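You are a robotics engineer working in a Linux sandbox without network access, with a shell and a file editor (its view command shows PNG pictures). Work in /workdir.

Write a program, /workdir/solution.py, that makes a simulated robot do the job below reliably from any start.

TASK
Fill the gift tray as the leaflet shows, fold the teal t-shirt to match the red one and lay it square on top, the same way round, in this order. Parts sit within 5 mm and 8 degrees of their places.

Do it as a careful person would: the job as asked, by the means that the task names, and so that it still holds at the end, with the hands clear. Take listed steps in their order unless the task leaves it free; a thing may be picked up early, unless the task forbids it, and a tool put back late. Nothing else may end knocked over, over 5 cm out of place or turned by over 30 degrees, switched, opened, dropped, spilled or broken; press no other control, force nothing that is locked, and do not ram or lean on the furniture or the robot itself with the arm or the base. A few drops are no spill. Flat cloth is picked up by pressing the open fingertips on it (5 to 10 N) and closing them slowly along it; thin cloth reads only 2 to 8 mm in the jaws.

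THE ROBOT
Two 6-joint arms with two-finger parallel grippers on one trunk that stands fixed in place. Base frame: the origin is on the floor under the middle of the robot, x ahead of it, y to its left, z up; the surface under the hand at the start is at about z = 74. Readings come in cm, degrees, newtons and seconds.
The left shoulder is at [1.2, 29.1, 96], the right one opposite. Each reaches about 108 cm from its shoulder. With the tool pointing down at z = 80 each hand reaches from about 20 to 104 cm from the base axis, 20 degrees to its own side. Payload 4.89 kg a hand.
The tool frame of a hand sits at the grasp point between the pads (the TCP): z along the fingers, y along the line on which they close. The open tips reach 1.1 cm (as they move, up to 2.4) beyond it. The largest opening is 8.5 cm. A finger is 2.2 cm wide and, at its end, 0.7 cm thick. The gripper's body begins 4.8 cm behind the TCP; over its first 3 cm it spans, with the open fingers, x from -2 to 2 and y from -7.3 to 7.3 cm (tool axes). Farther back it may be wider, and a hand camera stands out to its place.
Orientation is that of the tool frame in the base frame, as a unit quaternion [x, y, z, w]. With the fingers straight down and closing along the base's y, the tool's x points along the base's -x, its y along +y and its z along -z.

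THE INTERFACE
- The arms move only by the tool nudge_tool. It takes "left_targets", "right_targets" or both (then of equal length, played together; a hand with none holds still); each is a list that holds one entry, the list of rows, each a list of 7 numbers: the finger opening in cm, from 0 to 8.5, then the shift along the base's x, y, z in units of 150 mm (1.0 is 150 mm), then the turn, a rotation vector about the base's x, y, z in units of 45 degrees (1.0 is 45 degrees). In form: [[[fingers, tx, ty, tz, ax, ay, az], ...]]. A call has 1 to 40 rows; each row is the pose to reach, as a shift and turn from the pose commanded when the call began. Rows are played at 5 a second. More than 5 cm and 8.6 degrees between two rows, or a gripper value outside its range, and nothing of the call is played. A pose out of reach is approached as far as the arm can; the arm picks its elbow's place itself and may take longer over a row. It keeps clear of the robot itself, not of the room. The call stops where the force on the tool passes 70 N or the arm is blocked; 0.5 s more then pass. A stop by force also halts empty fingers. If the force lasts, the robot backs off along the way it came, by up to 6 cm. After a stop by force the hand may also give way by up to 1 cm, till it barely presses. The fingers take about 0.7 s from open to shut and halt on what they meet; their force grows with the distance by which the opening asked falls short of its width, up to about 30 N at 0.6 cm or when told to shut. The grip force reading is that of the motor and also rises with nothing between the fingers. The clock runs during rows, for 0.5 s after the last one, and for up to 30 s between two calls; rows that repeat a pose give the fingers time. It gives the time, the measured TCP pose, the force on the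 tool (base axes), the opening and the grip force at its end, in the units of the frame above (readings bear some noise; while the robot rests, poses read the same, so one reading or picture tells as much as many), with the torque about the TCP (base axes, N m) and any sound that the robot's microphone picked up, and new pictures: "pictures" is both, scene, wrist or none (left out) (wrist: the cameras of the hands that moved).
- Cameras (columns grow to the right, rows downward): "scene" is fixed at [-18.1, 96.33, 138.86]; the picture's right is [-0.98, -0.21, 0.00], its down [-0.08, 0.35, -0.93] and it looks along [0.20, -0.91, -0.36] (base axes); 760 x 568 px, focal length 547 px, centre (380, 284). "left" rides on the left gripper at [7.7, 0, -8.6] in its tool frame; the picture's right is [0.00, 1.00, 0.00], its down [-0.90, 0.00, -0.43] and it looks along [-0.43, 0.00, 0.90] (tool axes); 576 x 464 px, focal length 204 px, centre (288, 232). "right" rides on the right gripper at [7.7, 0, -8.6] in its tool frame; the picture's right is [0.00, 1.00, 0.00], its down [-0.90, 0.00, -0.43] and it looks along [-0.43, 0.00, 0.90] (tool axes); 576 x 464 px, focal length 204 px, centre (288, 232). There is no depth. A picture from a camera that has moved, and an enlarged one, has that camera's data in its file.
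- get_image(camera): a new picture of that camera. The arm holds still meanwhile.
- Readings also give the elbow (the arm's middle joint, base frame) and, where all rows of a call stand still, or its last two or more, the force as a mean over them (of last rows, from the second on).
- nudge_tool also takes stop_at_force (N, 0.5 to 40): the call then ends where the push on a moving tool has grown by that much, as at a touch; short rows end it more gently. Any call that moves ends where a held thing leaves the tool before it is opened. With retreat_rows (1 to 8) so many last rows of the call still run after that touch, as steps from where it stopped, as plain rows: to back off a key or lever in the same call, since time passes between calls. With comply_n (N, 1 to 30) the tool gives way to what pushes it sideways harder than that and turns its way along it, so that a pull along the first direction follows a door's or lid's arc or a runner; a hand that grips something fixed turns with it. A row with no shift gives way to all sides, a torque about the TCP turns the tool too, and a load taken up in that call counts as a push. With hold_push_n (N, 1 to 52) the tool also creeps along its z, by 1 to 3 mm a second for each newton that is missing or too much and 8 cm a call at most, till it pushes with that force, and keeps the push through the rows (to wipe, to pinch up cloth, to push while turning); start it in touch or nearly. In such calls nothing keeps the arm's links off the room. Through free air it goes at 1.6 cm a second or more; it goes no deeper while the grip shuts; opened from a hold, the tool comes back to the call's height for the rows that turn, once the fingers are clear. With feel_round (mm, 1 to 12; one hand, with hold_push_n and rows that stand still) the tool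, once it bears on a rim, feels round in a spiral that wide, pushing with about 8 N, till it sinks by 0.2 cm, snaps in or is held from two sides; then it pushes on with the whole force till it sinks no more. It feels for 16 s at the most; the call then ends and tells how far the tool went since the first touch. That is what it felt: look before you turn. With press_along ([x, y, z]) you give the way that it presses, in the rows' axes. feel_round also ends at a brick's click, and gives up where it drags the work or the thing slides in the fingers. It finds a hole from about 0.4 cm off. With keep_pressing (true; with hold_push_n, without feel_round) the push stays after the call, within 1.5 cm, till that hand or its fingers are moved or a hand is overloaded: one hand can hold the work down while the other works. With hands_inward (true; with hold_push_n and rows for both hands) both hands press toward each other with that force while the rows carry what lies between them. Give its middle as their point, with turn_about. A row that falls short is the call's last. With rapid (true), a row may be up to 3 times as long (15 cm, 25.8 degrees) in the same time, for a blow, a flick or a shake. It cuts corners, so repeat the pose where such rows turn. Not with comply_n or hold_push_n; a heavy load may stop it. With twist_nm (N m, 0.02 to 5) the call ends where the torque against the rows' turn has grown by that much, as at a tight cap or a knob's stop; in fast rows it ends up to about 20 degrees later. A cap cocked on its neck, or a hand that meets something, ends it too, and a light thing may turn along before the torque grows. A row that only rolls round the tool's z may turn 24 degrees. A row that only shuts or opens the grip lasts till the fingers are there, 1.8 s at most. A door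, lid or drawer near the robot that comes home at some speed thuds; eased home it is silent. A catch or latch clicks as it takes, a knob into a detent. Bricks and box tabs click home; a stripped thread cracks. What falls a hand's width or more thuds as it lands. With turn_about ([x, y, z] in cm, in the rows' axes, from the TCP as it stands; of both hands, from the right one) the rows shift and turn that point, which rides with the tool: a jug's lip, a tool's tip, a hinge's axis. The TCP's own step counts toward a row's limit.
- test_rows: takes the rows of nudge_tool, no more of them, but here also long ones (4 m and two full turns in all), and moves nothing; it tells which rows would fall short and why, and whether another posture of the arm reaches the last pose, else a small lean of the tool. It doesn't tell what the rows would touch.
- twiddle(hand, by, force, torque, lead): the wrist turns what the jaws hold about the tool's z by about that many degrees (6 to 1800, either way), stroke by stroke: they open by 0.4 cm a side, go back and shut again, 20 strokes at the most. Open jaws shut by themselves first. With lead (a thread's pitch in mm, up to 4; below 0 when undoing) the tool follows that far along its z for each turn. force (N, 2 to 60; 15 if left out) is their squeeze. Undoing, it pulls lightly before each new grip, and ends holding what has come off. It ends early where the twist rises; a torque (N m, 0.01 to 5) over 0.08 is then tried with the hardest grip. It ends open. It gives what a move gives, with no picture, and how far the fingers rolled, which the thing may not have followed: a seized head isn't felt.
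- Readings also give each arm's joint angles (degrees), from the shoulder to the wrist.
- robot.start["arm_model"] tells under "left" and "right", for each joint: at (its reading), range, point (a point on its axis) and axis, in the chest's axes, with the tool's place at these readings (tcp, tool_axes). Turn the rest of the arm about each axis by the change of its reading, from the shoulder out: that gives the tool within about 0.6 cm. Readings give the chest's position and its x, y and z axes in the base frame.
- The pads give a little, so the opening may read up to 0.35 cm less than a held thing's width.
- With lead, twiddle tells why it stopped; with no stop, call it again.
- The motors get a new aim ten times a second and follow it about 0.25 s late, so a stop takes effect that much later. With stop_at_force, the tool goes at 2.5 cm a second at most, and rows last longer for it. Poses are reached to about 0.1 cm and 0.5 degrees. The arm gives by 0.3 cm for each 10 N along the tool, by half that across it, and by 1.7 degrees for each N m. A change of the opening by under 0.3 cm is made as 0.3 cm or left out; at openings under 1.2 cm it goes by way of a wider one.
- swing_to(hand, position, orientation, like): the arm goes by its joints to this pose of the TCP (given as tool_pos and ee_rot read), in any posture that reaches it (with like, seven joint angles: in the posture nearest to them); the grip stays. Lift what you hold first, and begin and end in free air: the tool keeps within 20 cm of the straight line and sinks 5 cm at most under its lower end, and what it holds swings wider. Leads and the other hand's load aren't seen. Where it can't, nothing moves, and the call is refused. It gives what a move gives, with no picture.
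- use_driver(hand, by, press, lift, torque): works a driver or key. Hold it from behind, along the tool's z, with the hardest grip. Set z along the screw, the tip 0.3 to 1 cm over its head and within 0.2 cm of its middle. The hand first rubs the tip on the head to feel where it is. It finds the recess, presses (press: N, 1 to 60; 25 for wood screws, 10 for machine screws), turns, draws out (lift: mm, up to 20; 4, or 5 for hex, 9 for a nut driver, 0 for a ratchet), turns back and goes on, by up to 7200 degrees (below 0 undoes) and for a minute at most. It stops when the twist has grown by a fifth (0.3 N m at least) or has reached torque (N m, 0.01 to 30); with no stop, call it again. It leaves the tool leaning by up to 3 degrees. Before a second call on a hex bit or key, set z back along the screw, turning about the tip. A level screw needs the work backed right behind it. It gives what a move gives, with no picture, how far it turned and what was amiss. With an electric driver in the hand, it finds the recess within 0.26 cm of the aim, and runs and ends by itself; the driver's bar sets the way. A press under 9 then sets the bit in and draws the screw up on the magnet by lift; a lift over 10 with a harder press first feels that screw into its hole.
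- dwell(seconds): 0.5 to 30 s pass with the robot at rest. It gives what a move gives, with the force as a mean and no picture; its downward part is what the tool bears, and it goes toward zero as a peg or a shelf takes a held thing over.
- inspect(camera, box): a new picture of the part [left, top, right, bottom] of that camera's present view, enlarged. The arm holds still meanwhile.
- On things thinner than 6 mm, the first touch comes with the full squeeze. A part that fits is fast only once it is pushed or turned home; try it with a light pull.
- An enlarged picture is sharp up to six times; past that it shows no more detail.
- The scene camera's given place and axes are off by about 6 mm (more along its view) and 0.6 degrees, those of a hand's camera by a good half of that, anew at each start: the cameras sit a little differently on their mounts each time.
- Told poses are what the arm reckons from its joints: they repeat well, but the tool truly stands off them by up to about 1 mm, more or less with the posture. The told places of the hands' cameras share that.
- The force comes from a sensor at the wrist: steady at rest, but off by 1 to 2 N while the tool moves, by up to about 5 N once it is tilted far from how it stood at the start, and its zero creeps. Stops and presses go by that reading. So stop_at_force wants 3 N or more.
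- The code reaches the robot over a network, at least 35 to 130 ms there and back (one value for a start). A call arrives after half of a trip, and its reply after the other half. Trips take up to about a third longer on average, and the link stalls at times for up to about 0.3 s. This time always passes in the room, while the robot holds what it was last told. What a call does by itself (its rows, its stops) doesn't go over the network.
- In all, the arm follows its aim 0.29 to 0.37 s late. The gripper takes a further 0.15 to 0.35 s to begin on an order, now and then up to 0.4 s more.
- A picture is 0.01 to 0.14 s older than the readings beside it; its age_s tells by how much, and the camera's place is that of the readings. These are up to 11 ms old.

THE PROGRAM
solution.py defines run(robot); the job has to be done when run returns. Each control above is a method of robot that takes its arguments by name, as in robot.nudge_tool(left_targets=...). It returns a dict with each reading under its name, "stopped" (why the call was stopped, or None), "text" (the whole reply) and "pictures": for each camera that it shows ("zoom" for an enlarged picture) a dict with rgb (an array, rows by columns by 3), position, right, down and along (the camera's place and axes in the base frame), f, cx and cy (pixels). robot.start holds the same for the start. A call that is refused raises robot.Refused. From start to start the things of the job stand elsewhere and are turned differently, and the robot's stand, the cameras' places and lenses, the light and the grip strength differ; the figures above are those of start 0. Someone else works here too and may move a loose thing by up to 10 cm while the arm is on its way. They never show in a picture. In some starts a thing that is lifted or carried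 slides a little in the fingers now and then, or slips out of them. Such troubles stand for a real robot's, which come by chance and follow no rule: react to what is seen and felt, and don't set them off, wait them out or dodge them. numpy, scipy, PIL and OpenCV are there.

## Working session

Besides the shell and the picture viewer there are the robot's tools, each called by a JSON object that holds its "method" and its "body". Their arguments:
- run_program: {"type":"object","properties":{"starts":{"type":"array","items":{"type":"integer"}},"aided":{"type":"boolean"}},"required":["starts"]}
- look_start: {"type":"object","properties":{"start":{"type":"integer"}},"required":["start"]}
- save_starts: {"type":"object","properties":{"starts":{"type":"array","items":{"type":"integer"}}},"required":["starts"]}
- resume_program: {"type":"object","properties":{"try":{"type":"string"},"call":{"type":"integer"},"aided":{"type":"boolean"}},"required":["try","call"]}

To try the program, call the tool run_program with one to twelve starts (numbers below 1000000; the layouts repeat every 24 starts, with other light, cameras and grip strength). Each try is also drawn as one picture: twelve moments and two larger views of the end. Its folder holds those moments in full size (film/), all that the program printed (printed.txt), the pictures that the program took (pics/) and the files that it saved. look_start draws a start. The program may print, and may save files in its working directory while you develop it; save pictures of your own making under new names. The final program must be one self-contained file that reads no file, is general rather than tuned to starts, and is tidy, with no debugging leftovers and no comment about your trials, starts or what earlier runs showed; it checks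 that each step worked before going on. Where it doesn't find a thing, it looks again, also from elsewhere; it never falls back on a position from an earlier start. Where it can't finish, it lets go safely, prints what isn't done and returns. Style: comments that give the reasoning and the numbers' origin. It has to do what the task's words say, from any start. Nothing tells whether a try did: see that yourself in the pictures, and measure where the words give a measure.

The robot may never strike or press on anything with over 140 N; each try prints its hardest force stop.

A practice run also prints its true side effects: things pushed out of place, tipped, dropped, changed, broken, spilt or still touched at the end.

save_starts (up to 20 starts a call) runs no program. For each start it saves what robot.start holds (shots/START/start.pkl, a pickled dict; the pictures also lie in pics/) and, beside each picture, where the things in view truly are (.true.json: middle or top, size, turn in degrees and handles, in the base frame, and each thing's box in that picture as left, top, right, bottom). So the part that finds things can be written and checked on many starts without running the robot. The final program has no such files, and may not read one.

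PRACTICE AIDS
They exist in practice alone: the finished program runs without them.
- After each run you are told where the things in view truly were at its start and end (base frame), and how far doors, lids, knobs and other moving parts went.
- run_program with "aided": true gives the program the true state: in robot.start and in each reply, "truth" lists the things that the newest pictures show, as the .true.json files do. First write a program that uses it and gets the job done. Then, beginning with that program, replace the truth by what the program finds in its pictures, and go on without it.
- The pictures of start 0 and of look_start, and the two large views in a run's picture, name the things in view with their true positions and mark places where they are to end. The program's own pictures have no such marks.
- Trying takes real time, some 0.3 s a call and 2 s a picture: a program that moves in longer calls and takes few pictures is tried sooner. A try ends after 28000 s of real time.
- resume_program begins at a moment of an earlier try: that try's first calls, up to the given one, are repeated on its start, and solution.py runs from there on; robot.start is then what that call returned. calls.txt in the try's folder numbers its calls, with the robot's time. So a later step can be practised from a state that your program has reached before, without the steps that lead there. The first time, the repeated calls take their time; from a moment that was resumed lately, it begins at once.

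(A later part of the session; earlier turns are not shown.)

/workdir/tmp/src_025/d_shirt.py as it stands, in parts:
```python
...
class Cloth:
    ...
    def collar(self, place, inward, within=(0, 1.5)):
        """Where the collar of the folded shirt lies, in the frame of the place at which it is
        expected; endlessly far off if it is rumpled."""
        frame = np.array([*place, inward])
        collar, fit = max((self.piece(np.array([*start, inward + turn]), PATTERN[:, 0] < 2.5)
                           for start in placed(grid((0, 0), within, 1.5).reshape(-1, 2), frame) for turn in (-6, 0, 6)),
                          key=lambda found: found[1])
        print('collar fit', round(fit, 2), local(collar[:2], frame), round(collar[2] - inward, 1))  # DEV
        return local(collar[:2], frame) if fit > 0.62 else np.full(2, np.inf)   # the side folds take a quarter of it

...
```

{"method": "run_program", "body": {"starts": [60,61,62,63,64,65,66,67,68,69,70,71], "aided": true}}

```text
start 60: the program ran to its end; ended at 853 s after 501 calls; force stops 0; side effects: none; picture: runs/025_start60/film.png
truly, at the start (base frame, cm): gift bracelet middle [68.3, -41.3, 74.9], turned -66.0 degrees; coiled leather strap middle [81.7, -42.2, 75.1], turned -167.0 degrees; gift bracelet middle [66.1, -25.2, 74.9], turned -131.0 degrees; coin purse middle [74.3, -28.8, 74.9], turned -99.0 degrees; coin purse middle [73.2, -14.1, 74.9], turned 152.0 degrees; teal t-shirt middle [95.1, -25.4, 77.0], its own corners (two of the hem, then the upper outer ends) [[91.5, -25.1, 74.1], [90.8, -19.3, 74.2], [90.0, -23.4, 76.3], [98.4, -24.5, 74.1]], the middle of its top edge [96.7, -18.3, 74.3], 21% lying open
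truly, at the end (base frame, cm): gift bracelet middle [72.4, -53.8, 78.5], turned -76.0 degrees; coiled leather strap middle [72.1, -62.5, 78.7], turned -96.0 degrees; gift bracelet middle [72.0, -71.1, 78.5], turned -133.0 degrees; coin purse middle [66.8, -57.7, 78.5], turned -91.0 degrees; coin purse middle [66.7, -67.0, 78.5], turned -92.0 degrees; teal t-shirt middle [88.0, -62.0, 77.7], its own corners (two of the hem, then the upper outer ends) [[96.4, -60.9, 77.0], [95.8, -68.7, 77.4], [90.3, -61.9, 78.0], [92.9, -55.3, 78.5]], the middle of its top edge [100.3, -61.5, 76.5], 30% lying open; card gift tray middle [83.3, -62.8, 76.2], turned -92.0 degrees

start 61: the program ran to its end; ended at 792 s after 461 calls; force stops 0; side effects: none; picture: runs/025_start61/film.png
truly, at the start (base frame, cm): gift bracelet middle [68.4, -38.3, 74.9], turned -146.0 degrees; coiled leather strap middle [81.9, -40.3, 75.1], turned 147.0 degrees; gift bracelet middle [66.6, -29.4, 74.9], turned -6.0 degrees; coin purse middle [74.5, -30.0, 74.9], turned 97.0 degrees; coin purse middle [66.3, -15.4, 74.9], turned -39.0 degrees; teal t-shirt middle [93.2, -23.6, 77.0], its own corners (two of the hem, then the upper outer ends) [[89.9, -22.0, 74.1], [91.6, -16.3, 74.2], [89.3, -19.8, 76.3], [96.6, -24.0, 74.1]], the middle of its top edge [97.4, -17.7, 74.3], 21% lying open
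truly, at the end (base frame, cm): gift bracelet middle [72.2, -48.9, 78.5], turned -145.0 degrees; coiled leather strap middle [72.2, -57.5, 78.7], turned -89.0 degrees; gift bracelet middle [72.2, -66.1, 78.5], turned -7.0 degrees; coin purse middle [66.7, -53.0, 78.5], turned -90.0 degrees; coin purse middle [66.8, -62.1, 78.5], turned -90.0 degrees; teal t-shirt middle [73.3, 5.0, 74.6], its own corners (two of the hem, then the upper outer ends) [[84.7, 28.5, 74.2], [69.7, 26.3, 74.6], [65.6, -8.4, 74.5], [93.4, -2.5, 74.5]], the middle of its top edge [71.8, -14.0, 74.5], 74% lying open; card gift tray middle [83.4, -57.7, 76.2], turned -90.0 degrees; folded red t-shirt middle [88.8, -57.6, 75.4], turned -91.0 degrees

start 62: the program ran to its end; ended at 980 s after 577 calls; force stops 0; side effects: none; picture: runs/025_start62/film.png
truly, at the start (base frame, cm): gift bracelet middle [83.0, -35.9, 74.9], turned 5.0 degrees; coiled leather strap middle [74.7, -35.3, 75.1], turned 145.0 degrees; gift bracelet middle [69.1, -20.0, 74.9], turned 168.0 degrees; coin purse middle [76.8, -11.8, 74.9], turned 107.0 degrees; coin purse middle [69.1, -3.1, 74.9], turned 138.0 degrees; teal t-shirt middle [91.6, -22.4, 77.0], its own corners (two of the hem, then the upper outer ends) [[88.1, -21.4, 74.1], [88.8, -15.5, 74.2], [87.1, -19.3, 76.3], [95.0, -22.2, 74.1]], the middle of its top edge [94.7, -15.9, 74.3], 21% lying open; card gift tray middle [83.5, -58.0, 76.2], turned -90.0 degrees
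truly, at the end (base frame, cm): gift bracelet middle [72.2, -48.7, 78.5], turned 5.0 degrees; coiled leather strap middle [72.0, -57.4, 78.7], turned -90.0 degrees; gift bracelet middle [71.7, -66.0, 78.5], turned 164.0 degrees; coin purse middle [66.7, -52.6, 78.5], turned -91.0 degrees; coin purse middle [66.5, -61.9, 78.5], turned -91.0 degrees; teal t-shirt middle [87.7, -57.1, 77.7], its own corners (two of the hem, then the upper outer ends) [[97.0, -57.4, 77.1], [96.1, -61.6, 77.5], [89.4, -54.6, 77.9], [93.3, -51.8, 78.3]], the middle of its top edge [99.0, -57.2, 76.6], 28% lying open; card gift tray middle [83.2, -57.6, 76.2], turned -91.0 degrees; folded red t-shirt middle [88.7, -57.6, 75.4], turned -91.0 degrees

start 63: the program ran to its end; ended at 820 s after 507 calls; force stops 0; side effects: none; picture: runs/025_start63/film.png
truly, at the start (base frame, cm): gift bracelet middle [74.0, -37.7, 74.9], turned 4.0 degrees; coiled leather strap middle [82.2, -36.5, 75.1], turned -61.0 degrees; gift bracelet middle [76.9, -28.5, 74.9], turned -179.0 degrees; coin purse middle [67.6, -29.4, 74.9], turned -100.0 degrees; coin purse middle [72.4, -13.2, 74.9], turned -11.0 degrees; teal t-shirt middle [92.3, -21.9, 77.0], its own corners (two of the hem, then the upper outer ends) [[88.6, -22.0, 74.1], [87.5, -16.2, 74.2], [87.0, -20.4, 76.3], [95.5, -20.7, 74.1]], the middle of its top edge [93.2, -14.8, 74.3], 21% lying open; card gift tray middle [83.5, -58.0, 76.2], turned -90.0 degrees
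truly, at the end (base frame, cm): gift bracelet middle [72.1, -48.5, 78.5], turned 4.0 degrees; coiled leather strap middle [71.9, -57.2, 78.7], turned -92.0 degrees; gift bracelet middle [71.5, -65.8, 78.5], turned 180.0 degrees; coin purse middle [66.6, -52.4, 78.5], turned -91.0 degrees; coin purse middle [66.3, -61.7, 78.5], turned -91.0 degrees; teal t-shirt middle [87.4, -57.1, 77.8], its own corners (two of the hem, then the upper outer ends) [[96.6, -57.3, 77.1], [95.6, -63.1, 77.6], [89.4, -57.8, 77.6], [93.0, -53.5, 78.5]], the middle of its top edge [98.7, -57.3, 76.6], 29% lying open; card gift tray middle [83.0, -57.5, 76.2], turned -91.0 degrees; folded red t-shirt middle [88.5, -57.5, 75.4], turned -92.0 degrees

start 64: the program ran to its end; ended at 862 s after 505 calls; force stops 0; side effects: none; picture: runs/025_start64/film.png
truly, at the start (base frame, cm): gift bracelet middle [65.6, -35.9, 74.9], turned 95.0 degrees; coiled leather strap middle [86.1, -38.2, 75.1], turned -67.0 degrees; gift bracelet middle [78.0, -1.5, 74.9], turned -169.0 degrees; coin purse middle [74.8, -39.7, 74.9], turned 171.0 degrees; coin purse middle [72.2, -26.5, 74.9], turned 29.0 degrees; teal t-shirt middle [92.5, -19.9, 77.0], its own corners (two of the hem, then the upper outer ends) [[89.4, -17.9, 74.1], [91.7, -12.5, 74.2], [89.0, -15.7, 76.3], [95.9, -20.7, 74.1]], the middle of its top edge [97.3, -14.5, 74.3], 21% lying open; card gift tray middle [83.5, -58.0, 76.2], turned -90.0 degrees
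truly, at the end (base frame, cm): gift bracelet middle [72.3, -48.6, 78.5], turned 94.0 degrees; coiled leather strap middle [72.1, -57.2, 78.7], turned -91.0 degrees; gift bracelet middle [71.8, -65.8, 78.5], turned -174.0 degrees; coin purse middle [66.8, -52.5, 78.5], turned -91.0 degrees; coin purse middle [66.4, -61.6, 78.5], turned -91.0 degrees; teal t-shirt middle [87.7, -57.0, 77.6], its own corners (two of the hem, then the upper outer ends) [[96.7, -54.9, 77.3], [96.3, -60.3, 77.7], [88.8, -57.1, 77.0], [93.8, -51.6, 78.4]], the middle of its top edge [99.5, -57.4, 76.6], 30% lying open; card gift tray middle [83.3, -57.6, 76.2], turned -91.0 degrees; folded red t-shirt middle [88.7, -57.6, 75.4], turned -92.0 degrees

start 65: the program ran to its end; ended at 894 s after 534 calls; force stops 0; side effects: none; picture: runs/025_start65/film.png
truly, at the start (base frame, cm): gift bracelet middle [85.2, -37.2, 74.9], turned -139.0 degrees; coiled leather strap middle [65.7, -33.5, 75.1], turned -176.0 degrees; gift bracelet middle [72.8, -18.0, 74.9], turned -45.0 degrees; coin purse middle [75.0, -30.5, 74.9], turned 27.0 degrees; coin purse middle [69.0, -6.2, 74.9], turned -95.0 degrees; teal t-shirt middle [91.4, -22.8, 77.0], its own corners (two of the hem, then the upper outer ends) [[87.8, -22.5, 74.1], [87.4, -16.6, 74.2], [86.4, -20.7, 76.3], [94.8, -22.1, 74.1]], the middle of its top edge [93.3, -15.9, 74.3], 21% lying open; card gift tray middle [83.5, -58.0, 76.2], turned -90.0 degrees
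truly, at the end (base frame, cm): gift bracelet middle [72.4, -48.6, 78.5], turned -141.0 degrees; coiled leather strap middle [72.0, -57.2, 78.7], turned -91.0 degrees; gift bracelet middle [71.5, -65.9, 78.5], turned -47.0 degrees; coin purse middle [66.8, -52.4, 78.5], turned -92.0 degrees; coin purse middle [66.4, -61.7, 78.5], turned -92.0 degrees; teal t-shirt middle [87.6, -57.9, 77.8], its own corners (two of the hem, then the upper outer ends) [[95.3, -56.2, 77.2], [94.9, -61.3, 77.5], [90.7, -60.0, 77.3], [93.0, -55.1, 78.9]], the middle of its top edge [99.8, -58.8, 76.6], 30% lying open; card gift tray middle [83.1, -57.7, 76.2], turned -92.0 degrees; folded red t-shirt middle [88.6, -57.9, 75.4], turned -92.0 degrees

start 66: the program ran to its end; ended at 402 s after 268 calls; force stops 0; side effects: gift tee is still touched; picture: runs/025_start66/film.png
truly, at the start (base frame, cm): gift bracelet middle [72.8, -35.0, 74.9], turned -65.0 degrees; coiled leather strap middle [83.0, -28.3, 75.1], turned -163.0 degrees; gift bracelet middle [82.7, -5.3, 74.9], turned -43.0 degrees; coin purse middle [80.5, 4.6, 74.9], turned 156.0 degrees; coin purse middle [72.2, -24.6, 74.9], turned -98.0 degrees; teal t-shirt middle [96.7, -14.7, 77.0], its own corners (two of the hem, then the upper outer ends) [[93.1, -13.9, 74.1], [93.4, -8.1, 74.2], [92.0, -12.0, 76.3], [100.1, -14.3, 74.1]], the middle of its top edge [99.3, -8.0, 74.3], 21% lying open; card gift tray middle [88.5, -53.0, 76.2], turned -90.0 degrees
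truly, at the end (base frame, cm): gift bracelet middle [77.3, -44.3, 78.5], turned -135.0 degrees; coiled leather strap middle [77.3, -53.0, 78.7], turned -91.0 degrees; gift bracelet middle [77.2, -61.6, 78.5], turned -63.0 degrees; coin purse middle [71.9, -48.2, 78.5], turned -90.0 degrees; coin purse middle [72.0, -57.5, 78.5], turned -90.0 degrees; teal t-shirt middle [76.1, -4.5, 75.5], its own corners (two of the hem, then the upper outer ends) [[94.0, 13.7, 74.3], [96.5, -16.1, 74.2], [69.6, -29.2, 75.2], [69.9, 14.6, 83.5]], the middle of its top edge [74.9, -4.9, 74.6], 69% lying open

start 67: the program ran to its end; ended at 855 s after 501 calls; force stops 0; side effects: none; picture: runs/025_start67/film.png
truly, at the start (base frame, cm): gift bracelet middle [68.9, -31.8, 74.9], turned -89.0 degrees; coiled leather strap middle [82.5, -33.1, 75.1], turned 115.0 degrees; gift bracelet middle [68.1, -16.7, 74.9], turned -108.0 degrees; coin purse middle [76.9, -25.5, 74.9], turned -176.0 degrees; coin purse middle [69.7, -6.0, 74.9], turned 5.0 degrees; teal t-shirt middle [88.1, -18.3, 77.0], its own corners (two of the hem, then the upper outer ends) [[84.6, -17.2, 74.2], [85.6, -11.4, 74.2], [83.7, -15.1, 76.3], [91.6, -18.3, 74.1]], the middle of its top edge [91.4, -12.0, 74.2], 21% lying open; card gift tray middle [83.5, -53.0, 76.2], turned -90.0 degrees
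truly, at the end (base frame, cm): gift bracelet middle [72.3, -43.6, 78.5], turned -101.0 degrees; coiled leather strap middle [72.1, -52.2, 78.7], turned -90.0 degrees; gift bracelet middle [71.9, -60.8, 78.5], turned -120.0 degrees; coin purse middle [66.7, -47.5, 78.5], turned -91.0 degrees; coin purse middle [66.6, -56.7, 78.5], turned -91.0 degrees; teal t-shirt middle [73.5, 2.8, 74.6], its own corners (two of the hem, then the upper outer ends) [[68.3, 25.0, 74.8], [86.1, 24.1, 74.2], [92.8, -6.1, 74.1], [64.7, -9.2, 74.6]], the middle of its top edge [71.6, -15.6, 74.2], 70% lying open; card gift tray middle [83.3, -52.6, 76.2], turned -91.0 degrees; folded red t-shirt middle [88.7, -52.6, 75.4], turned -92.0 degrees

start 68: the program ran to its end; ended at 800 s after 450 calls; force stops 0; side effects: gift tee is still touched; picture: runs/025_start68/film.png
truly, at the start (base frame, cm): gift bracelet middle [73.3, -43.4, 74.9], turned -70.0 degrees; coiled leather strap middle [86.8, -41.5, 75.1], turned 116.0 degrees; gift bracelet middle [81.0, -32.6, 74.9], turned -73.0 degrees; coin purse middle [75.0, -17.1, 74.9], turned -71.0 degrees; coin purse middle [83.9, -2.4, 74.9], turned 76.0 degrees; teal t-shirt middle [95.1, -27.9, 77.0], its own corners (two of the hem, then the upper outer ends) [[91.7, -26.5, 74.1], [93.0, -20.8, 74.2], [90.9, -24.4, 76.3], [98.5, -28.1, 74.1]], the middle of its top edge [98.8, -21.7, 74.3], 21% lying open
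truly, at the end (base frame, cm): gift bracelet middle [77.3, -53.9, 78.5], turned -61.0 degrees; coiled leather strap middle [77.0, -62.7, 78.7], turned -90.0 degrees; gift bracelet middle [77.0, -71.1, 78.5], turned -64.0 degrees; coin purse middle [71.7, -57.8, 78.5], turned -91.0 degrees; coin purse middle [71.6, -67.1, 78.5], turned -90.0 degrees; teal t-shirt middle [75.8, -8.1, 75.7], its own corners (two of the hem, then the upper outer ends) [[95.2, -23.0, 74.2], [93.9, 6.3, 74.1], [68.5, 12.0, 80.6], [69.6, -30.1, 74.7]], the middle of its top edge [73.8, -5.8, 74.6], 71% lying open

start 69: the program ran to its end; ended at 896 s after 530 calls; force stops 0; side effects: none; picture: runs/025_start69/film.png
truly, at the start (base frame, cm): gift bracelet middle [64.7, -38.5, 74.9], turned -90.0 degrees; coiled leather strap middle [85.6, -39.0, 75.1], turned 151.0 degrees; gift bracelet middle [68.2, -15.6, 74.9], turned 115.0 degrees; coin purse middle [71.3, -29.7, 74.9], turned 12.0 degrees; coin purse middle [74.5, -5.7, 74.9], turned 160.0 degrees; teal t-shirt middle [93.4, -18.6, 77.0], its own corners (two of the hem, then the upper outer ends) [[90.1, -17.1, 74.1], [91.6, -11.4, 74.2], [89.3, -14.9, 76.3], [96.8, -18.9, 74.1]], the middle of its top edge [97.4, -12.6, 74.3], 21% lying open
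truly, at the end (base frame, cm): gift bracelet middle [72.4, -48.5, 78.5], turned -91.0 degrees; coiled leather strap middle [72.2, -57.1, 78.7], turned -91.0 degrees; gift bracelet middle [71.8, -65.7, 78.5], turned 103.0 degrees; coin purse middle [66.8, -52.3, 78.5], turned -91.0 degrees; coin purse middle [66.6, -61.6, 78.5], turned -91.0 degrees; teal t-shirt middle [87.8, -57.2, 77.7], its own corners (two of the hem, then the upper outer ends) [[95.8, -53.7, 77.2], [95.1, -64.3, 77.6], [89.4, -67.3, 78.1], [92.9, -50.7, 79.1]], the middle of its top edge [100.3, -58.1, 76.6], 32% lying open; card gift tray middle [83.3, -57.5, 76.2], turned -92.0 degrees; folded red t-shirt middle [88.7, -57.6, 75.4], turned -92.0 degrees

start 70: the program ran to its end; ended at 927 s after 541 calls; force stops 0; side effects: none; picture: runs/025_start70/film.png
truly, at the start (base frame, cm): gift bracelet middle [72.8, -27.8, 74.9], turned 69.0 degrees; coiled leather strap middle [86.7, -36.8, 75.1], turned 140.0 degrees; gift bracelet middle [74.7, -1.5, 74.9], turned -116.0 degrees; coin purse middle [77.3, -39.2, 74.9], turned -139.0 degrees; coin purse middle [68.1, -16.0, 74.9], turned 0.0 degrees; teal t-shirt middle [92.9, -25.6, 77.0], its own corners (two of the hem, then the upper outer ends) [[89.4, -24.5, 74.1], [90.2, -18.7, 74.2], [88.4, -22.5, 76.3], [96.3, -25.6, 74.1]], the middle of its top edge [96.1, -19.2, 74.3], 21% lying open; card gift tray middle [83.5, -58.0, 76.2], turned -90.0 degrees; folded red t-shirt middle [89.0, -57.9, 75.4], turned -90.0 degrees
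truly, at the end (base frame, cm): gift bracelet middle [72.6, -49.0, 78.5], turned 57.0 degrees; coiled leather strap middle [72.3, -57.7, 78.7], turned -90.0 degrees; gift bracelet middle [72.0, -66.2, 78.5], turned -136.0 degrees; coin purse middle [67.0, -52.8, 78.5], turned -91.0 degrees; coin purse middle [66.7, -62.1, 78.5], turned -91.0 degrees; teal t-shirt middle [88.0, -57.4, 77.7], its own corners (two of the hem, then the upper outer ends) [[97.0, -54.7, 77.4], [97.0, -60.5, 77.6], [91.2, -57.3, 77.6], [93.6, -51.7, 79.1]], the middle of its top edge [99.5, -58.3, 76.7], 29% lying open; card gift tray middle [83.4, -57.9, 76.2], turned -91.0 degrees; folded red t-shirt middle [88.9, -58.0, 75.4], turned -92.0 degrees

start 71: the program ran to its end; ended at 907 s after 515 calls; force stops 0; side effects: none; picture: runs/025_start71/film.png
truly, at the start (base frame, cm): gift bracelet middle [68.4, -29.9, 74.9], turned 6.0 degrees; coiled leather strap middle [91.1, -38.1, 75.1], turned 13.0 degrees; gift bracelet middle [82.6, -13.8, 74.9], turned -44.0 degrees; coin purse middle [76.7, -38.5, 74.9], turned -102.0 degrees; coin purse middle [72.6, -5.0, 74.9], turned -77.0 degrees; teal t-shirt middle [99.2, -17.5, 77.0], its own corners (two of the hem, then the upper outer ends) [[95.6, -17.4, 74.1], [94.9, -11.5, 74.2], [94.1, -15.6, 76.3], [102.5, -16.6, 74.1]], the middle of its top edge [100.7, -10.5, 74.3], 21% lying open; card gift tray middle [88.5, -58.0, 76.2], turned -90.0 degrees
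truly, at the end (base frame, cm): gift bracelet middle [77.2, -48.6, 78.5], turned -5.0 degrees; coiled leather strap middle [76.9, -57.1, 78.7], turned -91.0 degrees; gift bracelet middle [76.9, -66.0, 78.5], turned -55.0 degrees; coin purse middle [71.7, -52.5, 78.5], turned -91.0 degrees; coin purse middle [71.5, -61.9, 78.5], turned -91.0 degrees; teal t-shirt middle [78.1, 4.0, 74.6], its own corners (two of the hem, then the upper outer ends) [[74.2, 25.1, 74.9], [85.5, 27.0, 74.2], [100.6, -4.2, 74.1], [73.2, -9.0, 74.6]], the middle of its top edge [77.5, -15.1, 74.2], 70% lying open; card gift tray middle [88.1, -57.6, 76.2], turned -91.0 degrees
```

```bash
cd /workdir; tail -22 runs/025_start66/log.txt | cut -c1-330; echo; tail -16 runs/025_start68/log.txt | cut -c1-330
```

```text
#254 t383.3 r1692 scan<scan<lay_out<fold | l [65.9, 36.2, 106.1] F[0.1, 0.4, -0.2] o8.53 g0.0 | r [85.6, -10.2, 111.1] F[-1.3, -0.3, -0.6] o8.53 g0.1 
#255 pic 097_scan_r
SCAN area 1016.125 [([[93.5, 11.2, 75.2], [96.8, -18.3, 74.2], [69.4, -30.1, 75.2], [69.6, 16.9, 74.2]], [75.8, -6.2, 74.6], 0.7, 77.0)]
#256 test left hand would fall short: row 1 (row 1: the arm would meet the other arm; short by 9.0 cm and 2.0 degrees; a
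#257 test every row is in reach
SIDE 71 [('right', array([69.21, 15.27]), 19, array([0., 0.])), ('left', array([92.57,  7.9 ]), -11, array([ 4.91, -0.94]))]
#258 t387.7 r1703 pinch<take<lay_by_side<g | l [92.7, 10.3, 76.4] F[-0.3, 1.0, 4.1] o4.56 g0.0 | r [68.5, 17.4, 76.5] F[-0.3, -2.0, 9.5] o4.59 g1.8 
#259 t390.2 r1730 pinch<take<lay_by_side<g | l [92.3, 8.2, 76.7] F[0.3, 1.3, 3.5] o0.24 g30.2 | r [69.2, 15.3, 76.8] F[0.8, -2.1, 9.5] o0.32 g30.7 
#260 t391.8 r1746 stretch<lay_by_side<g | l [89.9, 9.1, 85.1] F[0.3, 0.1, -0.7] o0.24 g30.0 | r [68.5, 13.8, 86.2] F[-0.7, -0.1, -0.1] o0.27 g30.8  left hand out of reach, approached as far as the arm can: row 4 (row 4: the arm would meet the other arm; short by 2.6 cm and 6.0 degrees) right hand out of reach, approached as far 
a move was cut short
#261 t393.8 r1763 let_go<recover<lay_out<fold | l [89.9, 9.0, 85.6] F[-0.2, 0.1, -0.3] o4.56 g0.0 
#262 t394.7 r1771 withdraw<let_go<recover<lay_out | l [89.9, 9.0, 85.6] F[-0.1, 0.1, -0.4] o4.56 g0.0  left hand out of reach, approached as far as the arm can: row 1 (row 1: the arm would meet the other arm; short by 3.9 cm and 0.0 degrees)
#263 t396.4 r1787 withdraw<let_go<recover<lay_out | l [89.9, 9.0, 85.6] F[-0.3, 0.3, -0.5] o8.53 g0.1  left hand out of reach, approached as far as the arm can: row 1 (row 1: the arm would meet the other arm; short by 3.9 cm and 0.0 degrees)
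#264 t397.3 r1795 withdraw<let_go<recover<lay_out | l [89.9, 9.0, 85.6] F[-0.3, 0.0, -0.2] o8.53 g0.1  left hand out of reach, approached as far as the arm can: row 1 (row 1: the arm would meet the other arm; short by 3.9 cm and 0.0 degrees)
Not done: the arms are in each other's way
#265 t398.7 r1811 let_go<run<run<run | l [89.9, 9.0, 86.1] F[-0.1, 0.3, -0.2] o4.51 g0.1 
#266 t399.6 r1819 withdraw<let_go<run<run | l [89.9, 9.0, 86.1] F[-0.2, 0.3, -0.1] o4.51 g0.0  left hand out of reach, approached as far as the arm can: row 1 (row 1: the arm would meet the other arm; short by 3.9 cm and 0.0 degrees)
#267 t401.3 r1834 withdraw<let_go<run<run | l [89.9, 9.0, 86.1] F[-0.1, 0.2, -0.2] o8.53 g0.0  left hand out of reach, approached as far as the arm can: row 1 (row 1: the arm would meet the other arm; short by 3.9 cm and 0.0 degrees)
#268 t402.2 r1846 withdraw<let_go<run<run | l [89.9, 9.0, 86.1] F[-0.1, 0.3, -0.1] o8.53 g0.1  left hand out of reach, approached as far as the arm can: row 1 (row 1: the arm would meet the other arm; short by 3.9 cm and 0.0 degrees)
Not tidied up: the arms are in each other's way
END
real 1845.7620882987976

#440 t785.5 r4340 pinch<take<lay_by_side<g | l [94.6, 4.0, 76.5] F[1.2, 0.0, 5.0] o4.47 g0.2 | r [68.0, 9.5, 76.6] F[-3.8, -1.3, 12.7] o4.6 g2.2 
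#441 t787.3 r4359 pinch<take<lay_by_side<g | l [93.4, 2.2, 76.7] F[1.1, 0.2, 3.5] o0.35 g34.5 | r [68.5, 8.6, 76.9] F[-0.9, -0.3, 11.3] o0.55 g24.9 
#442 t788.7 r4372 stretch<lay_by_side<g | l [91.2, 2.6, 83.1] F[1.0, -1.2, -0.1] o0.35 g35.0 | r [67.3, 7.8, 84.5] F[-0.7, 0.8, -0.2] o0.55 g23.5  left hand out of reach, approached as far as the arm can: row 3 (row 3: the arm would meet the other arm; short by 1.6 cm and 5.0 degrees)
a move was cut short
#443 t790.8 r4389 let_go<recover<lay_out<fold | l [91.2, 2.5, 83.6] F[1.3, -0.7, 0.1] o4.47 g0.1 
#444 t791.8 r4397 withdraw<let_go<recover<lay_out | l [91.2, 2.7, 83.7] F[1.2, -0.6, 0.4] o4.47 g0.1  left hand out of reach, approached as far as the arm can: row 1 (row 1: the arm would meet the other arm; short by 3.8 cm and 0.0 degrees)
#445 t793.5 r4410 withdraw<let_go<recover<lay_out | l [91.2, 2.7, 83.7] F[1.0, -0.8, 0.2] o8.47 g0.0  left hand out of reach, approached as far as the arm can: row 1 (row 1: the arm would meet the other arm; short by 3.9 cm and 0.0 degrees)
#446 t794.5 r4418 withdraw<let_go<recover<lay_out | l [91.2, 2.7, 83.7] F[1.2, -0.6, 0.5] o8.47 g0.0  left hand out of reach, approached as far as the arm can: row 1 (row 1: the arm would meet the other arm; short by 3.9 cm and 0.0 degrees)
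Not done: the arms are in each other's way
#447 t796.2 r4431 let_go<run<run<run | l [91.2, 2.6, 83.9] F[1.1, -0.6, 0.1] o4.47 g0.0  left hand out of reach, approached as far as the arm can: row 1 (row 1: the arm would meet the other arm; short by 0.3 cm and 0.0 degrees)
#448 t797.2 r4439 withdraw<let_go<run<run | l [91.2, 2.6, 83.9] F[0.8, -0.4, 0.1] o4.47 g0.0  left hand out of reach, approached as far as the arm can: row 1 (row 1: the arm would meet the other arm; short by 3.9 cm and 0.0 degrees)
#449 t798.9 r4452 withdraw<let_go<run<run | l [91.2, 2.6, 83.9] F[1.1, -0.5, 0.2] o8.47 g0.0  left hand out of reach, approached as far as the arm can: row 1 (row 1: the arm would meet the other arm; short by 3.9 cm and 0.0 degrees)
#450 t799.9 r4460 withdraw<let_go<run<run | l [91.2, 2.6, 83.9] F[0.8, -0.6, 0.2] o8.47 g0.1  left hand out of reach, approached as far as the arm can: row 1 (row 1: the arm would meet the other arm; short by 3.9 cm and 0.0 degrees)
Not tidied up: the arms are in each other's way
END
real 4460.099826335907
```

```bash
cd /workdir; for s in $(seq 60 71); do echo "== $s"; grep -v "^#\|^    \|^SCAN\|^FILLED\|^OPT\|^far" runs/025_start$s/log.txt | sed -e 's/^SIDE \([0-9]*\) \[.*/L\1/' -e 's/^SIDE \([0-9]*\) .*/S\1/' -e 's/^FIRST \(.\).*/\1/' -e 's/^TOP.*/top/' -e 's/^plain gap \([0-9]*\).*/g\1/' -e 's/^gap \([0-9.]*\) span \([0-9.]*\).*/\1:\2/' -e 's/^print /p/' -e 's/^near_fold fit/nf/' -e 's/^box.*\] \[/box [/' -e 's/\([0-9]\.[0-9][0-9]\)[0-9]*/\1/g' -e 's/^half frame.*drift/drift/' -e 's/^collar fit/c/' | tr '\n' '|' | cut -c1-2600; echo; done
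```

```text
== 60
S32|top|g45|S38|r|g47|L98|34.9:31.1|p1838|nf 1.00 0.95 len 43.6 half [10.44 10.21] res 0.2 print 53.5|L90|36.4:33.1|p0|nf 1.00 1.00 len 43.8 half [9.94 8.79] res 0.4 print 0.06|box [44.47 19.44] 0.92|c 1.0 [0.04 0.43] -0.7|c 0.94 [-0.45 -0.02] -0.2|drift [-0.45 -0.02]|box [22.44 19.59] 0.91|box [22.4  19.53] 0.92|box [22.66 20.28] 0.93|in tray [ 0.01 -0.01] -0.8 off [0.28 0.87] print 55.93 [-1.89  0.24]|c 0.94 [-0.31 -0.2 ] -0.8|step 0.52 collar 0.19|ACCEPTED 2192.45|dev forced redo|top|S29|top|g45|S45|r|g53|L71|36.2:30.5|p0|nf 0.76 0.93 len 42.2 half [8.82 9.51] res 0.5 print 0.56|L73|37.1:32.6|p1616|nf 0.96 0.89 len 43.7 half [9.69 8.65] res 0.4 print 53.68|L81|35.9:33.1|p0|nf 0.82 0.95 len 42.6 half [9.72 8.02] res 0.4 print 0.0|box [43.99 19.39] 0.91|c 0.69 [0.47 0.9 ] -3.2|c 0.95 [-1.28  0.48] -3.8|drift [-1.28  0.48]|box [22.17 19.86] 0.91|box [22.22 19.98] 0.91|box [22.9  20.49] 0.90|in tray [0.3  0.79] 3.0 off [0.85 2.17] print 54.43 [-2.28  1.38]|c 0.75 [ 0.15 -0.81] 3.3|step 1.08 collar 0.80|ACCEPTED 4354.52|END|real 4487.96|

== 61
S34|top|g45|S31|r|g47|L58|26.8:25.2|p4034|nf 1.00 0.24 len 42.3 half [37.39 51.28] res 57.1 print 52.68|L33|24.2:22.6|p0|nf 0.94 0.57 len 42.5 half [10.41  2.52] res 6.9 print 0.06|L66|35.1:32.0|p1880|nf 1.00 0.98 len 43.1 half [8.5  6.86] res 0.5 print 28.87|L81|36.1:33.3|p0|nf 1.00 0.97 len 43.5 half [10.06  7.77] res 0.5 print 0.06|box [44.13 18.87] 0.93|c 0.95 [ 0.06 -0.14] 2.5|c 0.95 [-0.73 -0.14] 2.6|drift [-0.73 -0.14]|box [22.19 19.06] 0.93|box [22.3  19.17] 0.92|box [23.33 19.84] 0.93|in tray [ 0.29 -0.03] 0.5 off [0.6 0.6] print 58.5 [-2.05  0.67]|c 0.88 [0.   0.41] -2.2|step 0.35 collar 0.41|ACCEPTED 2901.04|dev forced redo|top|S21|top|g45|L90|30.7:26.2|p0|nf 0.00 0.95 len 43.3 half [36.64 26.49] res 69.0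 print 5.18|L53|31.3:28.6|p0|nf 0.00 0.92 len 43.3 half [18.96 17.73] res 82.0 print 0.0|L42|29.9:25.1|p728|nf 0.00 0.96 len 43.2 half [5.96 8.66] res 1.5 print 21.75|L52|32.9:29.6|p0|nf 0.47 0.98 len 40.8 half [6.54 7.75] res 1.0 print 0.0|L57|36.1:32.7|p1747|nf 1.00 0.98 len 42.8 half [10.59  8.79] res 0.5 print 50.31|L84|Not done: dev time limit|END|real 4806.37|

== 62
S32|top|g42|S48|r|g47|L83|36.8:32.6|p4056|nf 0.94 0.94 len 42.0 half [9.61 9.85] res 0.5 print 55.0|L65|36.0:32.2|p0|nf 0.92 0.92 len 42.6 half [9.8  8.04] res 0.6 print 0.12|box [43.66 19.33] 0.92|c 0.92 [0.18 0.4 ] 1.1|c 0.82 [-1.11  0.5 ] 0.3|drift [-1.11  0.5 ]|box [21.84 19.42] 0.94|box [21.86 19.26] 0.94|box [22.71 20.36] 0.91|in tray [-0.18  0.56] -1.2 off [0.49 1.52] print 56.68 [-1.86  2.62]|c 0.89 [ 0.07 -1.02] 4.5|step 0.55 collar 1.02|ACCEPTED 2202.41|dev forced redo|top|S28|top|g33|S52|r|g45|S57|r|g45|L58|27.4:23.5|p3939|nf 0.92 0.37 len 41.4 half [30.45 31.96] res 70.3 print 47.62|L47|36.2:28.3|p0|nf 1.00 0.97 len 43.2 half [8.39 7.5 ] res 0.5 print 0.12|L89|35.4:33.1|p1734|nf 1.00 1.00 len 43.6 half [9.25 8.74] res 0.7 print 35.93|L87|35.8:33.2|p0|nf 0.84 1.00 len 43.1 half [9.39 7.99] res 0.5 print 0.0|box [43.62 18.79] 0.91|c 0.76 [-0.08  0.5 ] 0.1|c 0.87 [-0.71  1.89] -2.8|drift [-0.71  1.89]|box [21.94 18.51] 0.93|box [21.9  18.48] 0.93|box [22.15 18.56] 0.92|in tray [-0.17  0.77] -0.5 off [0.63 1.04] print 58.56 [-2.32  1.13]|c 0.88 [-0.   -0.29] 2.3|step 0.35 collar 0.29|ACCEPTED 5054.83|END|real 5163.03|

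== 63
S32|top|g42|L68|33.7:28.8|p0|nf 0.72 0.67 len 42.0 half [8.81 9.87] res 0.6 print 0.06|L51|36.2:28.8|p1491|nf 0.87 0.92 len 43.2 half [9.08 8.27] res 0.4 print 41.75|L67|35.2:31.9|p0|nf 0.86 0.98 len 42.3 half [9.4  8.61] res 0.6 print 0.0|box [43.16 18.16] 0.93|c 0.75 [-0.17 -0.26] -2.5|c 0.87 [-1.25  1.48] -4.4|drift [-1.25  1.48]|box [22.24 19.26] 0.90|box [22.28 19.2 ] 0.90|box [22.81 18.83] 0.93|in tray [ 0.27 -0.16] -5.7 off [1.3  1.38] print 56.37 [-1.67  1.21]|c 0.66 [-0.58  0.19] -8.9|step 0.46 collar 0.19|ACCEPTED 2212.64|dev forced redo|top|S22|top|g40|S36|r|g52|L68|37.8:26.6|L71|37.7:34.1|p1686|nf 0.97 0.94 len 42.9 half [ 7.32 10.8 ] res 0.8 print 49.87|L88|35.9:33.5|p0|nf 0.87 0.99 len 42.5 half [9.66 8.05] res 0.7 print 0.06|box [44.12 18.9 ] 0.91|c 0.85 [ 0.36 -0.03] -1.3|c 0.77 [-0.94 -0.28] -0.2|drift [-0.94 -0.28]|box [22.22 18.89] 0.93|box [22.25 18.82] 0.93|box [22.56 18.91] 0.93|in tray [-0.27  0.61] -0.2 off [0.48 0.66] print 56.25 [-1.78  1.1 ]|c 0.86 [0.06 0.05] 2.5|step 0.71 collar 0.05|ACCEPTED 4368.84|END|real 4452.96|

== 64
S30|top|the cloth slipped out of the fingers|S33|top|g48|S57|r|g51|L72|36.0:32.3|p4384|nf 0.58 0.91 len 41.5 half [8.81 8.55] res 0.4 print 55.81|L57|37.2:32.2|p0|nf 0.97 0.98 len 43.3 half [9.16 8.26] res 0.5 print 0.0|box [43.81 19.  ] 0.92|c 0.9 [-0.07  0.88] 1.6|c 0.82 [-0.76  2.37] -1.7|drift [-0.76  2.37]|box [22.26 19.07] 0.94|box [22.3  19.18] 0.92|box [22.69 19.4 ] 0.94|in tray [-0.04  0.62] 0.0 off [0.15 0.87] print 58.81 [-0.95  1.77]|c 0.8 [-0.57 -0.19] 0.7|step 0.57 collar 0.19|ACCEPTED 2740.33|dev forced redo|top|S28|top|g43|S45|r|g45|L79|35.0:28.9|p1680|nf 0.95 1.00 len 43.1 half [7.16 8.89] res 0.5 print 11.68|L82|35.5:32.7|p0|nf 0.91 1.00 len 43.4 half [9.8  8.82] res 0.5 print 0.0|box [43.6 19.3] 0.93|c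 0.85 [-0.13 -0.07] 1.5|c 0.92 [-1.11 -0.74] 2.0|drift [-1.11 -0.74]|box [21.91 19.11] 0.94|box [21.96 19.13] 0.94|box [22.18 19.98] 0.93|in tray [-0.06  0.54] 3.0 off [0.96 1.66] print 56.0 [-2.27  1.19]|c 0.89 [-0.24  0.21] 0.4|step 0.58 collar 0.20|ACCEPTED 4724.74|END|real 4832.68|

== 65
S33|top|g41|S36|r|g47|L85|33.6:30.8|p1345|nf 0.72 1.00 len 44.1 half [9.42 9.14] res 1.3 print 49.12|L77|35.9:32.8|p0|nf 0.96 1.00 len 43.5 half [9.42 8.14] res 0.3 print 0.18|box [44.19 18.68] 0.90|c 0.89 [-0.14  0.06] 0.7|c 0.88 [-0.74  0.32] -0.6|drift [-0.74  0.32]|box [22.28 18.46] 0.94|box [22.19 18.54] 0.94|box [22.32 18.76] 0.94|in tray [-0.25 -0.06] -0.8 off [0.67 0.29] print 55.93 [-2.12  0.22]|c 0.92 [-0.26  0.37] 0.5|step 0.26 collar 0.36|ACCEPTED 2229.16|dev forced redo|top|S29|top|g47|S52|r|g46|L72|the way to the cloth was blocked|L69|32.0:25.2|p1686|nf 1.00 0.17 len 45.3 half [11.24  6.83] res 1.3 print 27.0|L52|28.6:25.9|p0|nf 1.00 0.31 len 41.3 half [12.31  2.53] res 11.4 print 0.0|L56|34.8:29.7|p1594|nf 1.00 0.93 len 42.9 half [10.54  5.78] res 0.9 print 42.25|L85|35.0:33.0|p0|nf 0.85 0.98 len 42.9 half [9.39 9.22] res 0.5 print 0.06|box [43.98 18.73] 0.90|c 0.75 [0.5  0.68] -5.5|c 0.95 [-1.06  0.64] -4.6|drift [-1.06  0.64]|box [22.07 18.68] 0.92|box [22.06 18.67] 0.92|box [23.14 19.26] 0.93|in tray [ 0.04 -0.37] -1.0 off [0.33 0.76] print 57.93 [-1.46  0.86]|c 0.91 [-0.13 -0.41] 0.2|step 0.55 collar 0.41|ACCEPTED 4849.99|END|real 4928.40|

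== 66
S30|top|g38|S41|r|g38|S40|r|g46|L72|the way to the cloth was blocked|L71|a move was cut short|Not done: the arms are in each other's way|Not tidied up: the arms are in each other's way|END|real 1845.76|

== 67
S32|top|g50|L63|35.8:31.0|p11|nf 0.92 0.98 len 42.3 half [10.31  9.33] res 0.5 print 0.31|box [43.08 20.34] 0.91|c 0.93 [0.14 0.03] -1.4|c 0.92 [-1.39  0.17] -4.2|drift [-1.39  0.17]|box [21.99 20.39] 0.92|box [22.18 20.35] 0.92|box [22.79 21.08] 0.90|in tray [-0.31  0.37] 3.5 off [1.04 2.14] print 53.5 [-1.98  0.39]|c 0.97 [ 0.14 -0.04] 2.6|step 0.48 collar 0.03|ACCEPTED 1785.98|dev forced redo|top|S25|top|g41|L70|35.8:31.5|p0|nf 0.89 0.96 len 42.6 half [9.21 8.85] res 1.0 print 0.25|box [43.69 18.92] 0.91|c 0.94 [0.12 0.16] -0.5|c 0.94 [-0.95  2.26] -4.9|drift [-0.95  2.26]|box [22.45 19.06] 0.91|box [22.54 19.07] 0.91|box [23.48 19.54] 0.91|in tray [-0.04  0.07] 3.0 off [0.83 1.  ] print 56.37 [-1.31  0.93]|c 0.88 [-0.23  0.29] 1.7|step 0.60 collar 0.28|ACCEPTED 3401.61|dev forced redo|top|S25|top|g44|S55|r|g52|L68|35.5:31.9|p0|nf 0.25 0.90 len 42.6 half [7.63 9.19] res 0.8 print 0.0|L63|Not done: dev time limit|END|real 4723.49|

== 68
S37|top|g42|S41|r|g50|S67|r|g52|L72|35.8:32.9|p20|nf 0.25 0.94 len 42.8 half [7.85 7.86] res 0.8 print 0.06|L65|36.6:32.7|p1753|nf 0.98 1.00 len 43.4 half [9.15 8.46] res 0.6 print 47.56|L87|35.0:32.4|p0|nf 0.99 1.00 len 43.0 half [10.26  8.63] res 0.5 print 0.0|box [43.62 18.33] 0.92|c 0.82 [-0.14 -0.82] -1.7|c 0.89 [-0.81  0.19] -2.9|drift [-0.81  0.19]|box [22.13 18.03] 0.94|box [22.07 18.07] 0.93|box [22.18 18.75] 0.93|in tray [-0.24 -0.33] -2.5 off [1.02 0.9 ] print 58.93 [-1.86  0.02]|c 0.86 [-0.23  0.63] 1.0|step 0.39 collar 0.63|ACCEPTED 2851.08|dev forced redo|top|S25|top|g47|S86|r|g46|S45|r|g46|L82|a move was cut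 short|Not done: the arms are in each other's way|Not tidied up: the arms are in each other's way|END|real 4460.09|

== 69
S33|top|g42|S35|r|g47|L52|28.0:22.7|p4213|nf 0.78 0.26 len 41.3 half [19.7  15.52] res 83.5 print 42.75|L42|35.0:28.3|p0|nf 0.98 0.95 len 41.8 half [9.6  5.35] res 0.6 print 0.18|L76|36.4:32.6|p1754|nf 0.99 0.97 len 43.0 half [9.13 8.67] res 0.7 print 38.18|L78|35.6:32.6|p0|nf 0.99 0.98 len 43.3 half [9.11 8.56] res 0.7 print 0.0|box [43.72 19.08] 0.92|c 0.92 [-0.06  0.64] 1.6|c 0.84 [-0.7 -0.3] -0.7|drift [-0.7 -0.3]|box [21.65 19.5 ] 0.94|box [21.6  19.52] 0.95|box [22.5  19.99] 0.93|in tray [0.13 0.03] -1.4 off [0.57 0.84] print 55.37 [-2.5   1.73]|c 0.88 [-0.07 -1.2 ] 2.9|step 0.41 collar 1.20|ACCEPTED 2620.37|dev forced redo|top|S26|top|g49|S72|r|g48|L61|32.9:26.6|p1|nf 0.60 0.96 len 42.1 half [9.39 6.65] res 0.6 print 0.06|L69|36.8:32.7|p1620|nf 1.00 1.00 len 43.7 half [9.77 9.06] res 0.3 print 43.06|L90|36.0:32.7|p0|nf 0.82 1.00 len 42.9 half [10.36  8.29] res 0.5 print 0.0|box [43.56 20.79] 0.90|c 0.72 [-0.09  0.74] -0.3|c 0.95 [-1.29  0.38] -1.5|drift [-1.29  0.38]|box [22.37 20.68] 0.91|box [22.36 20.82] 0.91|box [23.38 21.09] 0.90|in tray [0.11 0.24] -1.7 off [0.65 1.67] print 51.81 [-1.81  1.78]|c 0.74 [-0.4   0.19] 4.6|step 0.64 collar 0.19|ACCEPTED 4572.87|END|real 4711.03|

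== 70
S37|top|g44|S30|r|g47|S47|l|g50|S87|r|g49|L71|33.9:31.0|p4575|nf 0.49 0.92 len 42.4 half [8.71 5.86] res 0.5 print 50.25|L64|37.1:32.8|p0|nf 0.95 0.96 len 43.2 half [8.93 9.19] res 0.4 print 0.0|box [43.6  17.67] 0.95|c 0.85 [0.   0.49] -0.6|c 0.82 [-0.79  0.78] -0.2|drift [-0.79  0.78]|box [22.35 18.2 ] 0.93|box [22.21 18.24] 0.93|box [22.14 18.43] 0.94|in tray [-0.09  0.54] -0.6 off [0.57 0.9 ] print 55.68 [-1.76  1.41]|c 0.81 [-0.32 -0.39] 3.8|step 0.34 collar 0.38|ACCEPTED 2931.34|dev forced redo|top|S26|top|g41|S39|r|g46|L74|the way to the cloth was blocked|L76|32.7:26.1|p544|nf 0.00 0.82 len 43.5 half [5.21 5.38] res 9.3 print 20.0|L55|34.8:32.1|p0|nf 1.00 0.99 len 43.3 half [9.53 9.08] res 0.3 print 0.0|box [43.86 18.7 ] 0.92|c 0.92 [-0.06  0.16] -0.6|c 0.89 [-0.35  1.64] -1.9|drift [-0.35  1.64]|box [22.22 18.68] 0.93|box [22.17 18.69] 0.93|box [22.21 19.67] 0.92|in tray [-0.09  0.15] -0.0 off [0.44 0.54] print 56.25 [-2.1   0.49]|c 0.94 [-0.2  -0.31] 1.1|step 0.50 collar 0.31|ACCEPTED 4829.38|END|real 4897.96|

== 71
S31|top|g52|L85|34.1:31.0|p2|nf 0.99 0.96 len 42.1 half [9.91 9.39] res 0.6 print 0.31|box [43.82 19.03] 0.91|c 0.94 [0.16 0.03] -3.0|c 0.9 [-1.31 -0.11] -4.1|drift [-1.31 -0.11]|box [22.77 18.86] 0.92|box [22.86 18.85] 0.91|box [23.54 19.91] 0.88|in tray [ 0.27 -0.23] -2.9 off [1.08 1.31] print 56.12 [-2.36 -0.35]|c 0.95 [ 0.46 -0.66] 6.7|step 1.31 collar 0.66|the shirt does not lie neat and square on the red one|top|S22|top|g51|L61|34.0:29.6|p0|nf 0.79 0.97 len 42.2 half [10.2   7.67] res 0.6 print 0.12|L67|37.8:32.9|p1477|nf 0.93 0.98 len 44.0 half [9.86 9.8 ] res 0.4 print 52.87|L90|36.5:33.0|p0|nf 0.93 1.00 len 43.0 half [10.37  8.49] res 0.6 print 0.18|box [44.   18.81] 0.90|c 0.82 [-0.06 -0.45] 1.2|c 0.85 [-0.86  1.48] -2.2|drift [-0.86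  1.48]|box [22.14 18.5 ] 0.93|box [22.28 18.65] 0.92|box [22.84 19.03] 0.91|in tray [0.1  0.03] -0.8 off [0.25 0.25] print 54.81 [-2.07  0.4 ]|c 0.78 [-0.06  0.11] 1.8|step 0.40 collar 0.11|ACCEPTED 3758.63|dev forced redo|top|S24|top|g47|L66|35.0:28.1|p26|nf 1.00 0.83 len 41.6 half [10.03  5.35] res 0.2 print 0.12|L59|Not done: dev time limit|END|real 4760.29|
```

```bash
cd /workdir; for s in 65 66 70; do grep -B5 -A6 "was blocked" runs/025_start$s/log.txt | grep -v "pic\|scan" | cut -c1-420; echo; done; grep -B8 "cut short" runs/025_start68/log.txt | grep "SIDE\|test" | cut -c1-200; sed -n 1,60p dev/kin.py
```

```text
SCAN area 1016.875 [([[93.2, 12.4, 74.2], [90.2, -16.0, 74.2], [66.6, -27.6, 75.2], [66.4, 20.8, 74.9]], [73.0, -3.4, 74.6], 0.69, 76.5)]
#370 test left hand would fall short: row 1 (row 1: the arm would meet the other arm; short by 10.8 cm and 1.0 degrees; 
#371 test every row is in reach
SIDE 72 [('right', array([65.85, 18.38]), 15, array([0., 0.])), ('left', array([91.6 ,  9.21]), -15, array([ 4.83, -1.3 ]))]
#372 t624.0 r3575 pinch<take<lay_by_side<g | l [82.7, 19.9, 91.2] F[-0.1, -0.5, -0.9] o4.54 g0.1 | r [70.7, 9.8, 93.0] F[-0.2, 0.1, -1.4] o4.54 g0.0 stopped in row 9 (left hand): the arm was blocked (arm near the other arm); the commanded  left hand out of reach, approached as far as the arm can: row 8 (row 8: the arm would meet the other arm; short by 1.2 cm and 0.0 degrees) right hand out of reach, approached as fa
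the way to the cloth was blocked
#373 t625.3 r3576 let_go<recover<lay_out<fold | l [82.6, 20.0, 91.7] F[-0.2, 0.3, 0.0] o4.54 g0.0 | r [70.8, 9.7, 93.5] F[-0.5, -0.2, -1.0] o4.54 g0.1 
#374 t628.6 r3579 withdraw<let_go<recover<lay_out | r [66.1, -36.2, 106.0] F[-1.1, -0.1, -1.0] o8.53 g0.0 
#375 t631.7 r3582 withdraw<let_go<recover<lay_out | l [65.9, 36.0, 106.0] F[-0.5, -0.4, 0.4] o8.53 g0.0 

SCAN area 1017.9375 [([[93.5, 11.2, 75.2], [96.8, -18.3, 74.2], [69.4, -30.1, 75.2], [69.6, 16.9, 74.2]], [75.8, -6.2, 74.6], 0.7, 77.0)]
#243 test every row is in reach
SIDE 72 [('right', array([68.98, 15.31]), 4, array([0., 0.])), ('left', array([93.19,  8.11]), 4, array([4.99, 0.34]))]
#244 t368.8 r1674 pinch<take<lay_by_side<g | l [83.4, 19.1, 91.2] F[0.1, 0.2, -0.1] o4.51 g0.1 | r [74.7, 7.8, 93.0] F[-0.6, -0.7, -0.7] o4.51 g0.1 stopped in row 9 (left hand): the arm was blocked (arm near the other arm); the commanded  left hand out of reach, approached as far as the arm can: row 8 (row 8: the arm would meet the other arm; short by 1.2 cm and 0.0 degrees) right hand out of reach, approached as far
the way to the cloth was blocked
#245 t371.1 r1677 let_go<recover<lay_out<fold | l [83.3, 19.3, 91.8] F[-0.1, 0.4, 0.0] o4.51 g0.1 | r [74.8, 7.6, 93.5] F[-0.6, -0.6, -0.6] o4.51 g0.0 
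#246 t374.2 r1680 withdraw<let_go<recover<lay_out | r [66.0, -36.2, 106.0] F[-0.2, -0.7, 0.1] o8.53 g0.0 
#247 t376.4 r1682 withdraw<let_go<recover<lay_out | l [66.0, 36.2, 106.0] F[0.1, -0.2, 0.1] o8.53 g0.0 

SCAN area 1012.6875 [([[92.4, 7.0, 74.2], [90.8, -22.0, 74.2], [66.2, -33.3, 75.0], [66.1, 14.3, 74.8]], [72.7, -8.8, 74.6], 0.69, 77.1)]
#412 test left hand would fall short: row 1 (row 1: the arm would meet the other arm; short by 10.1 cm and 1.0 degrees; 
#413 test every row is in reach
SIDE 74 [('right', array([65.32, 11.25]), 17, array([0., 0.])), ('left', array([91.09,  3.85]), -13, array([ 4.86, -1.16]))]
#414 t711.1 r3915 pinch<take<lay_by_side<g | l [89.1, 8.6, 85.3] F[-0.1, -0.3, -0.6] o4.52 g0.0 | r [67.3, 9.6, 87.5] F[0.4, -0.8, -1.0] o4.52 g0.1  right hand out of reach, approached as far as the arm can: row 10 (row 10: the arm would meet the other arm; short by 2.7 cm and 2.0 degrees)
the way to the cloth was blocked
#415 t712.4 r3917 let_go<recover<lay_out<fold | l [89.1, 8.6, 85.8] F[0.8, -0.7, -0.5] o4.52 g0.0 | r [67.3, 9.6, 87.9] F[0.4, -0.8, 0.1] o4.52 g0.0 
#416 t715.7 r3920 withdraw<let_go<recover<lay_out | r [66.0, -36.0, 106.0] F[-0.4, -0.8, -0.1] o8.52 g0.2 
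#417 t718.4 r3923 withdraw<let_go<recover<lay_out | l [66.0, 36.0, 106.0] F[1.0, -0.3, -0.3] o8.48 g0.1 

#436 test left hand would fall short: row 1 (row 1: the arm would meet the other arm; short by 9.6 cm and 3.0 degrees; a
#437 test left hand would fall short: row 1 (row 1: the arm would meet the other arm; short by 7.6 cm and 3.0 degrees; a
#438 test left hand would fall short: row 1 (row 1: the arm would meet the other arm; short by 11.5 cm and 6.0 degrees; 
#439 test every row is in reach
SIDE 82 [('right', array([68.37,  8.47]), 26, array([0., 0.])), ('left', array([93.88,  1.83]), -34, array([12.46, -8.35]))]
import numpy as np, pickle
from scipy.spatial.transform import Rotation as Rot
class Arm:
    def __init__(s, m, chest):
        k = [0, 1, 3, 4, 5, 6]
        s.q0 = np.array(m['at'])[k]; s.P = np.array(m['point'])[k] + chest; s.A = np.array(m['axis'])[k]
        s.A /= np.linalg.norm(s.A, axis=1)[:, None]
        s.lim = np.array(m['range'])[k]; s.tcp = np.array(m['tcp']) + chest
        s.R = Rot.from_matrix(np.array(m['tool_axes']).T).as_matrix()
    def fk(s, q):
        R = np.eye(3); t = np.zeros(3); P = []; A = []
        for p, a, d in zip(s.P, s.A, np.radians(q - s.q0)):
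            P.append(R @ p + t); A.append(R @ a)
            K = np.array([[0, -a[2], a[1]], [a[2], 0, -a[0]], [-a[1], a[0], 0]])
            r = np.eye(3) + np.sin(d) * K + (1 - np.cos(d)) * K @ K
            t = t + R @ (p - r @ p); R = R @ r
        return R @ s.tcp + t, R @ s.R, np.array(P), np.array(A)
    def ik(s, p, R, q=None):
        q = s.q0.copy() if q is None else np.array(q, float)
        for i in range(60):
            x, Rc, P, A = s.fk(q)
            e = np.r_[p - x, 30 * Rot.from_matrix(R @ Rc.T).as_rotvec()]
            if np.linalg.norm(e) < .05: return q, 0.
            J = np.vstack([np.cross(A, x - P).T, 30 * A.T])
            dq = np.degrees(J.T @ np.linalg.solve(J @ J.T + 1.0 * np.eye(6), e))
            q = np.clip(q + dq * min(1, 20 / np.abs(dq).max()), s.lim[:, 0], s.lim[:, 1])
        return q, np.linalg.norm(e)
def arms():
    st = pickle.load(open('/workdir/shots/0/start.pkl', 'rb'))
    return {h: Arm(st['arm_model'][h], np.array(st['chest position'])) for h in ('left', 'right')}
```

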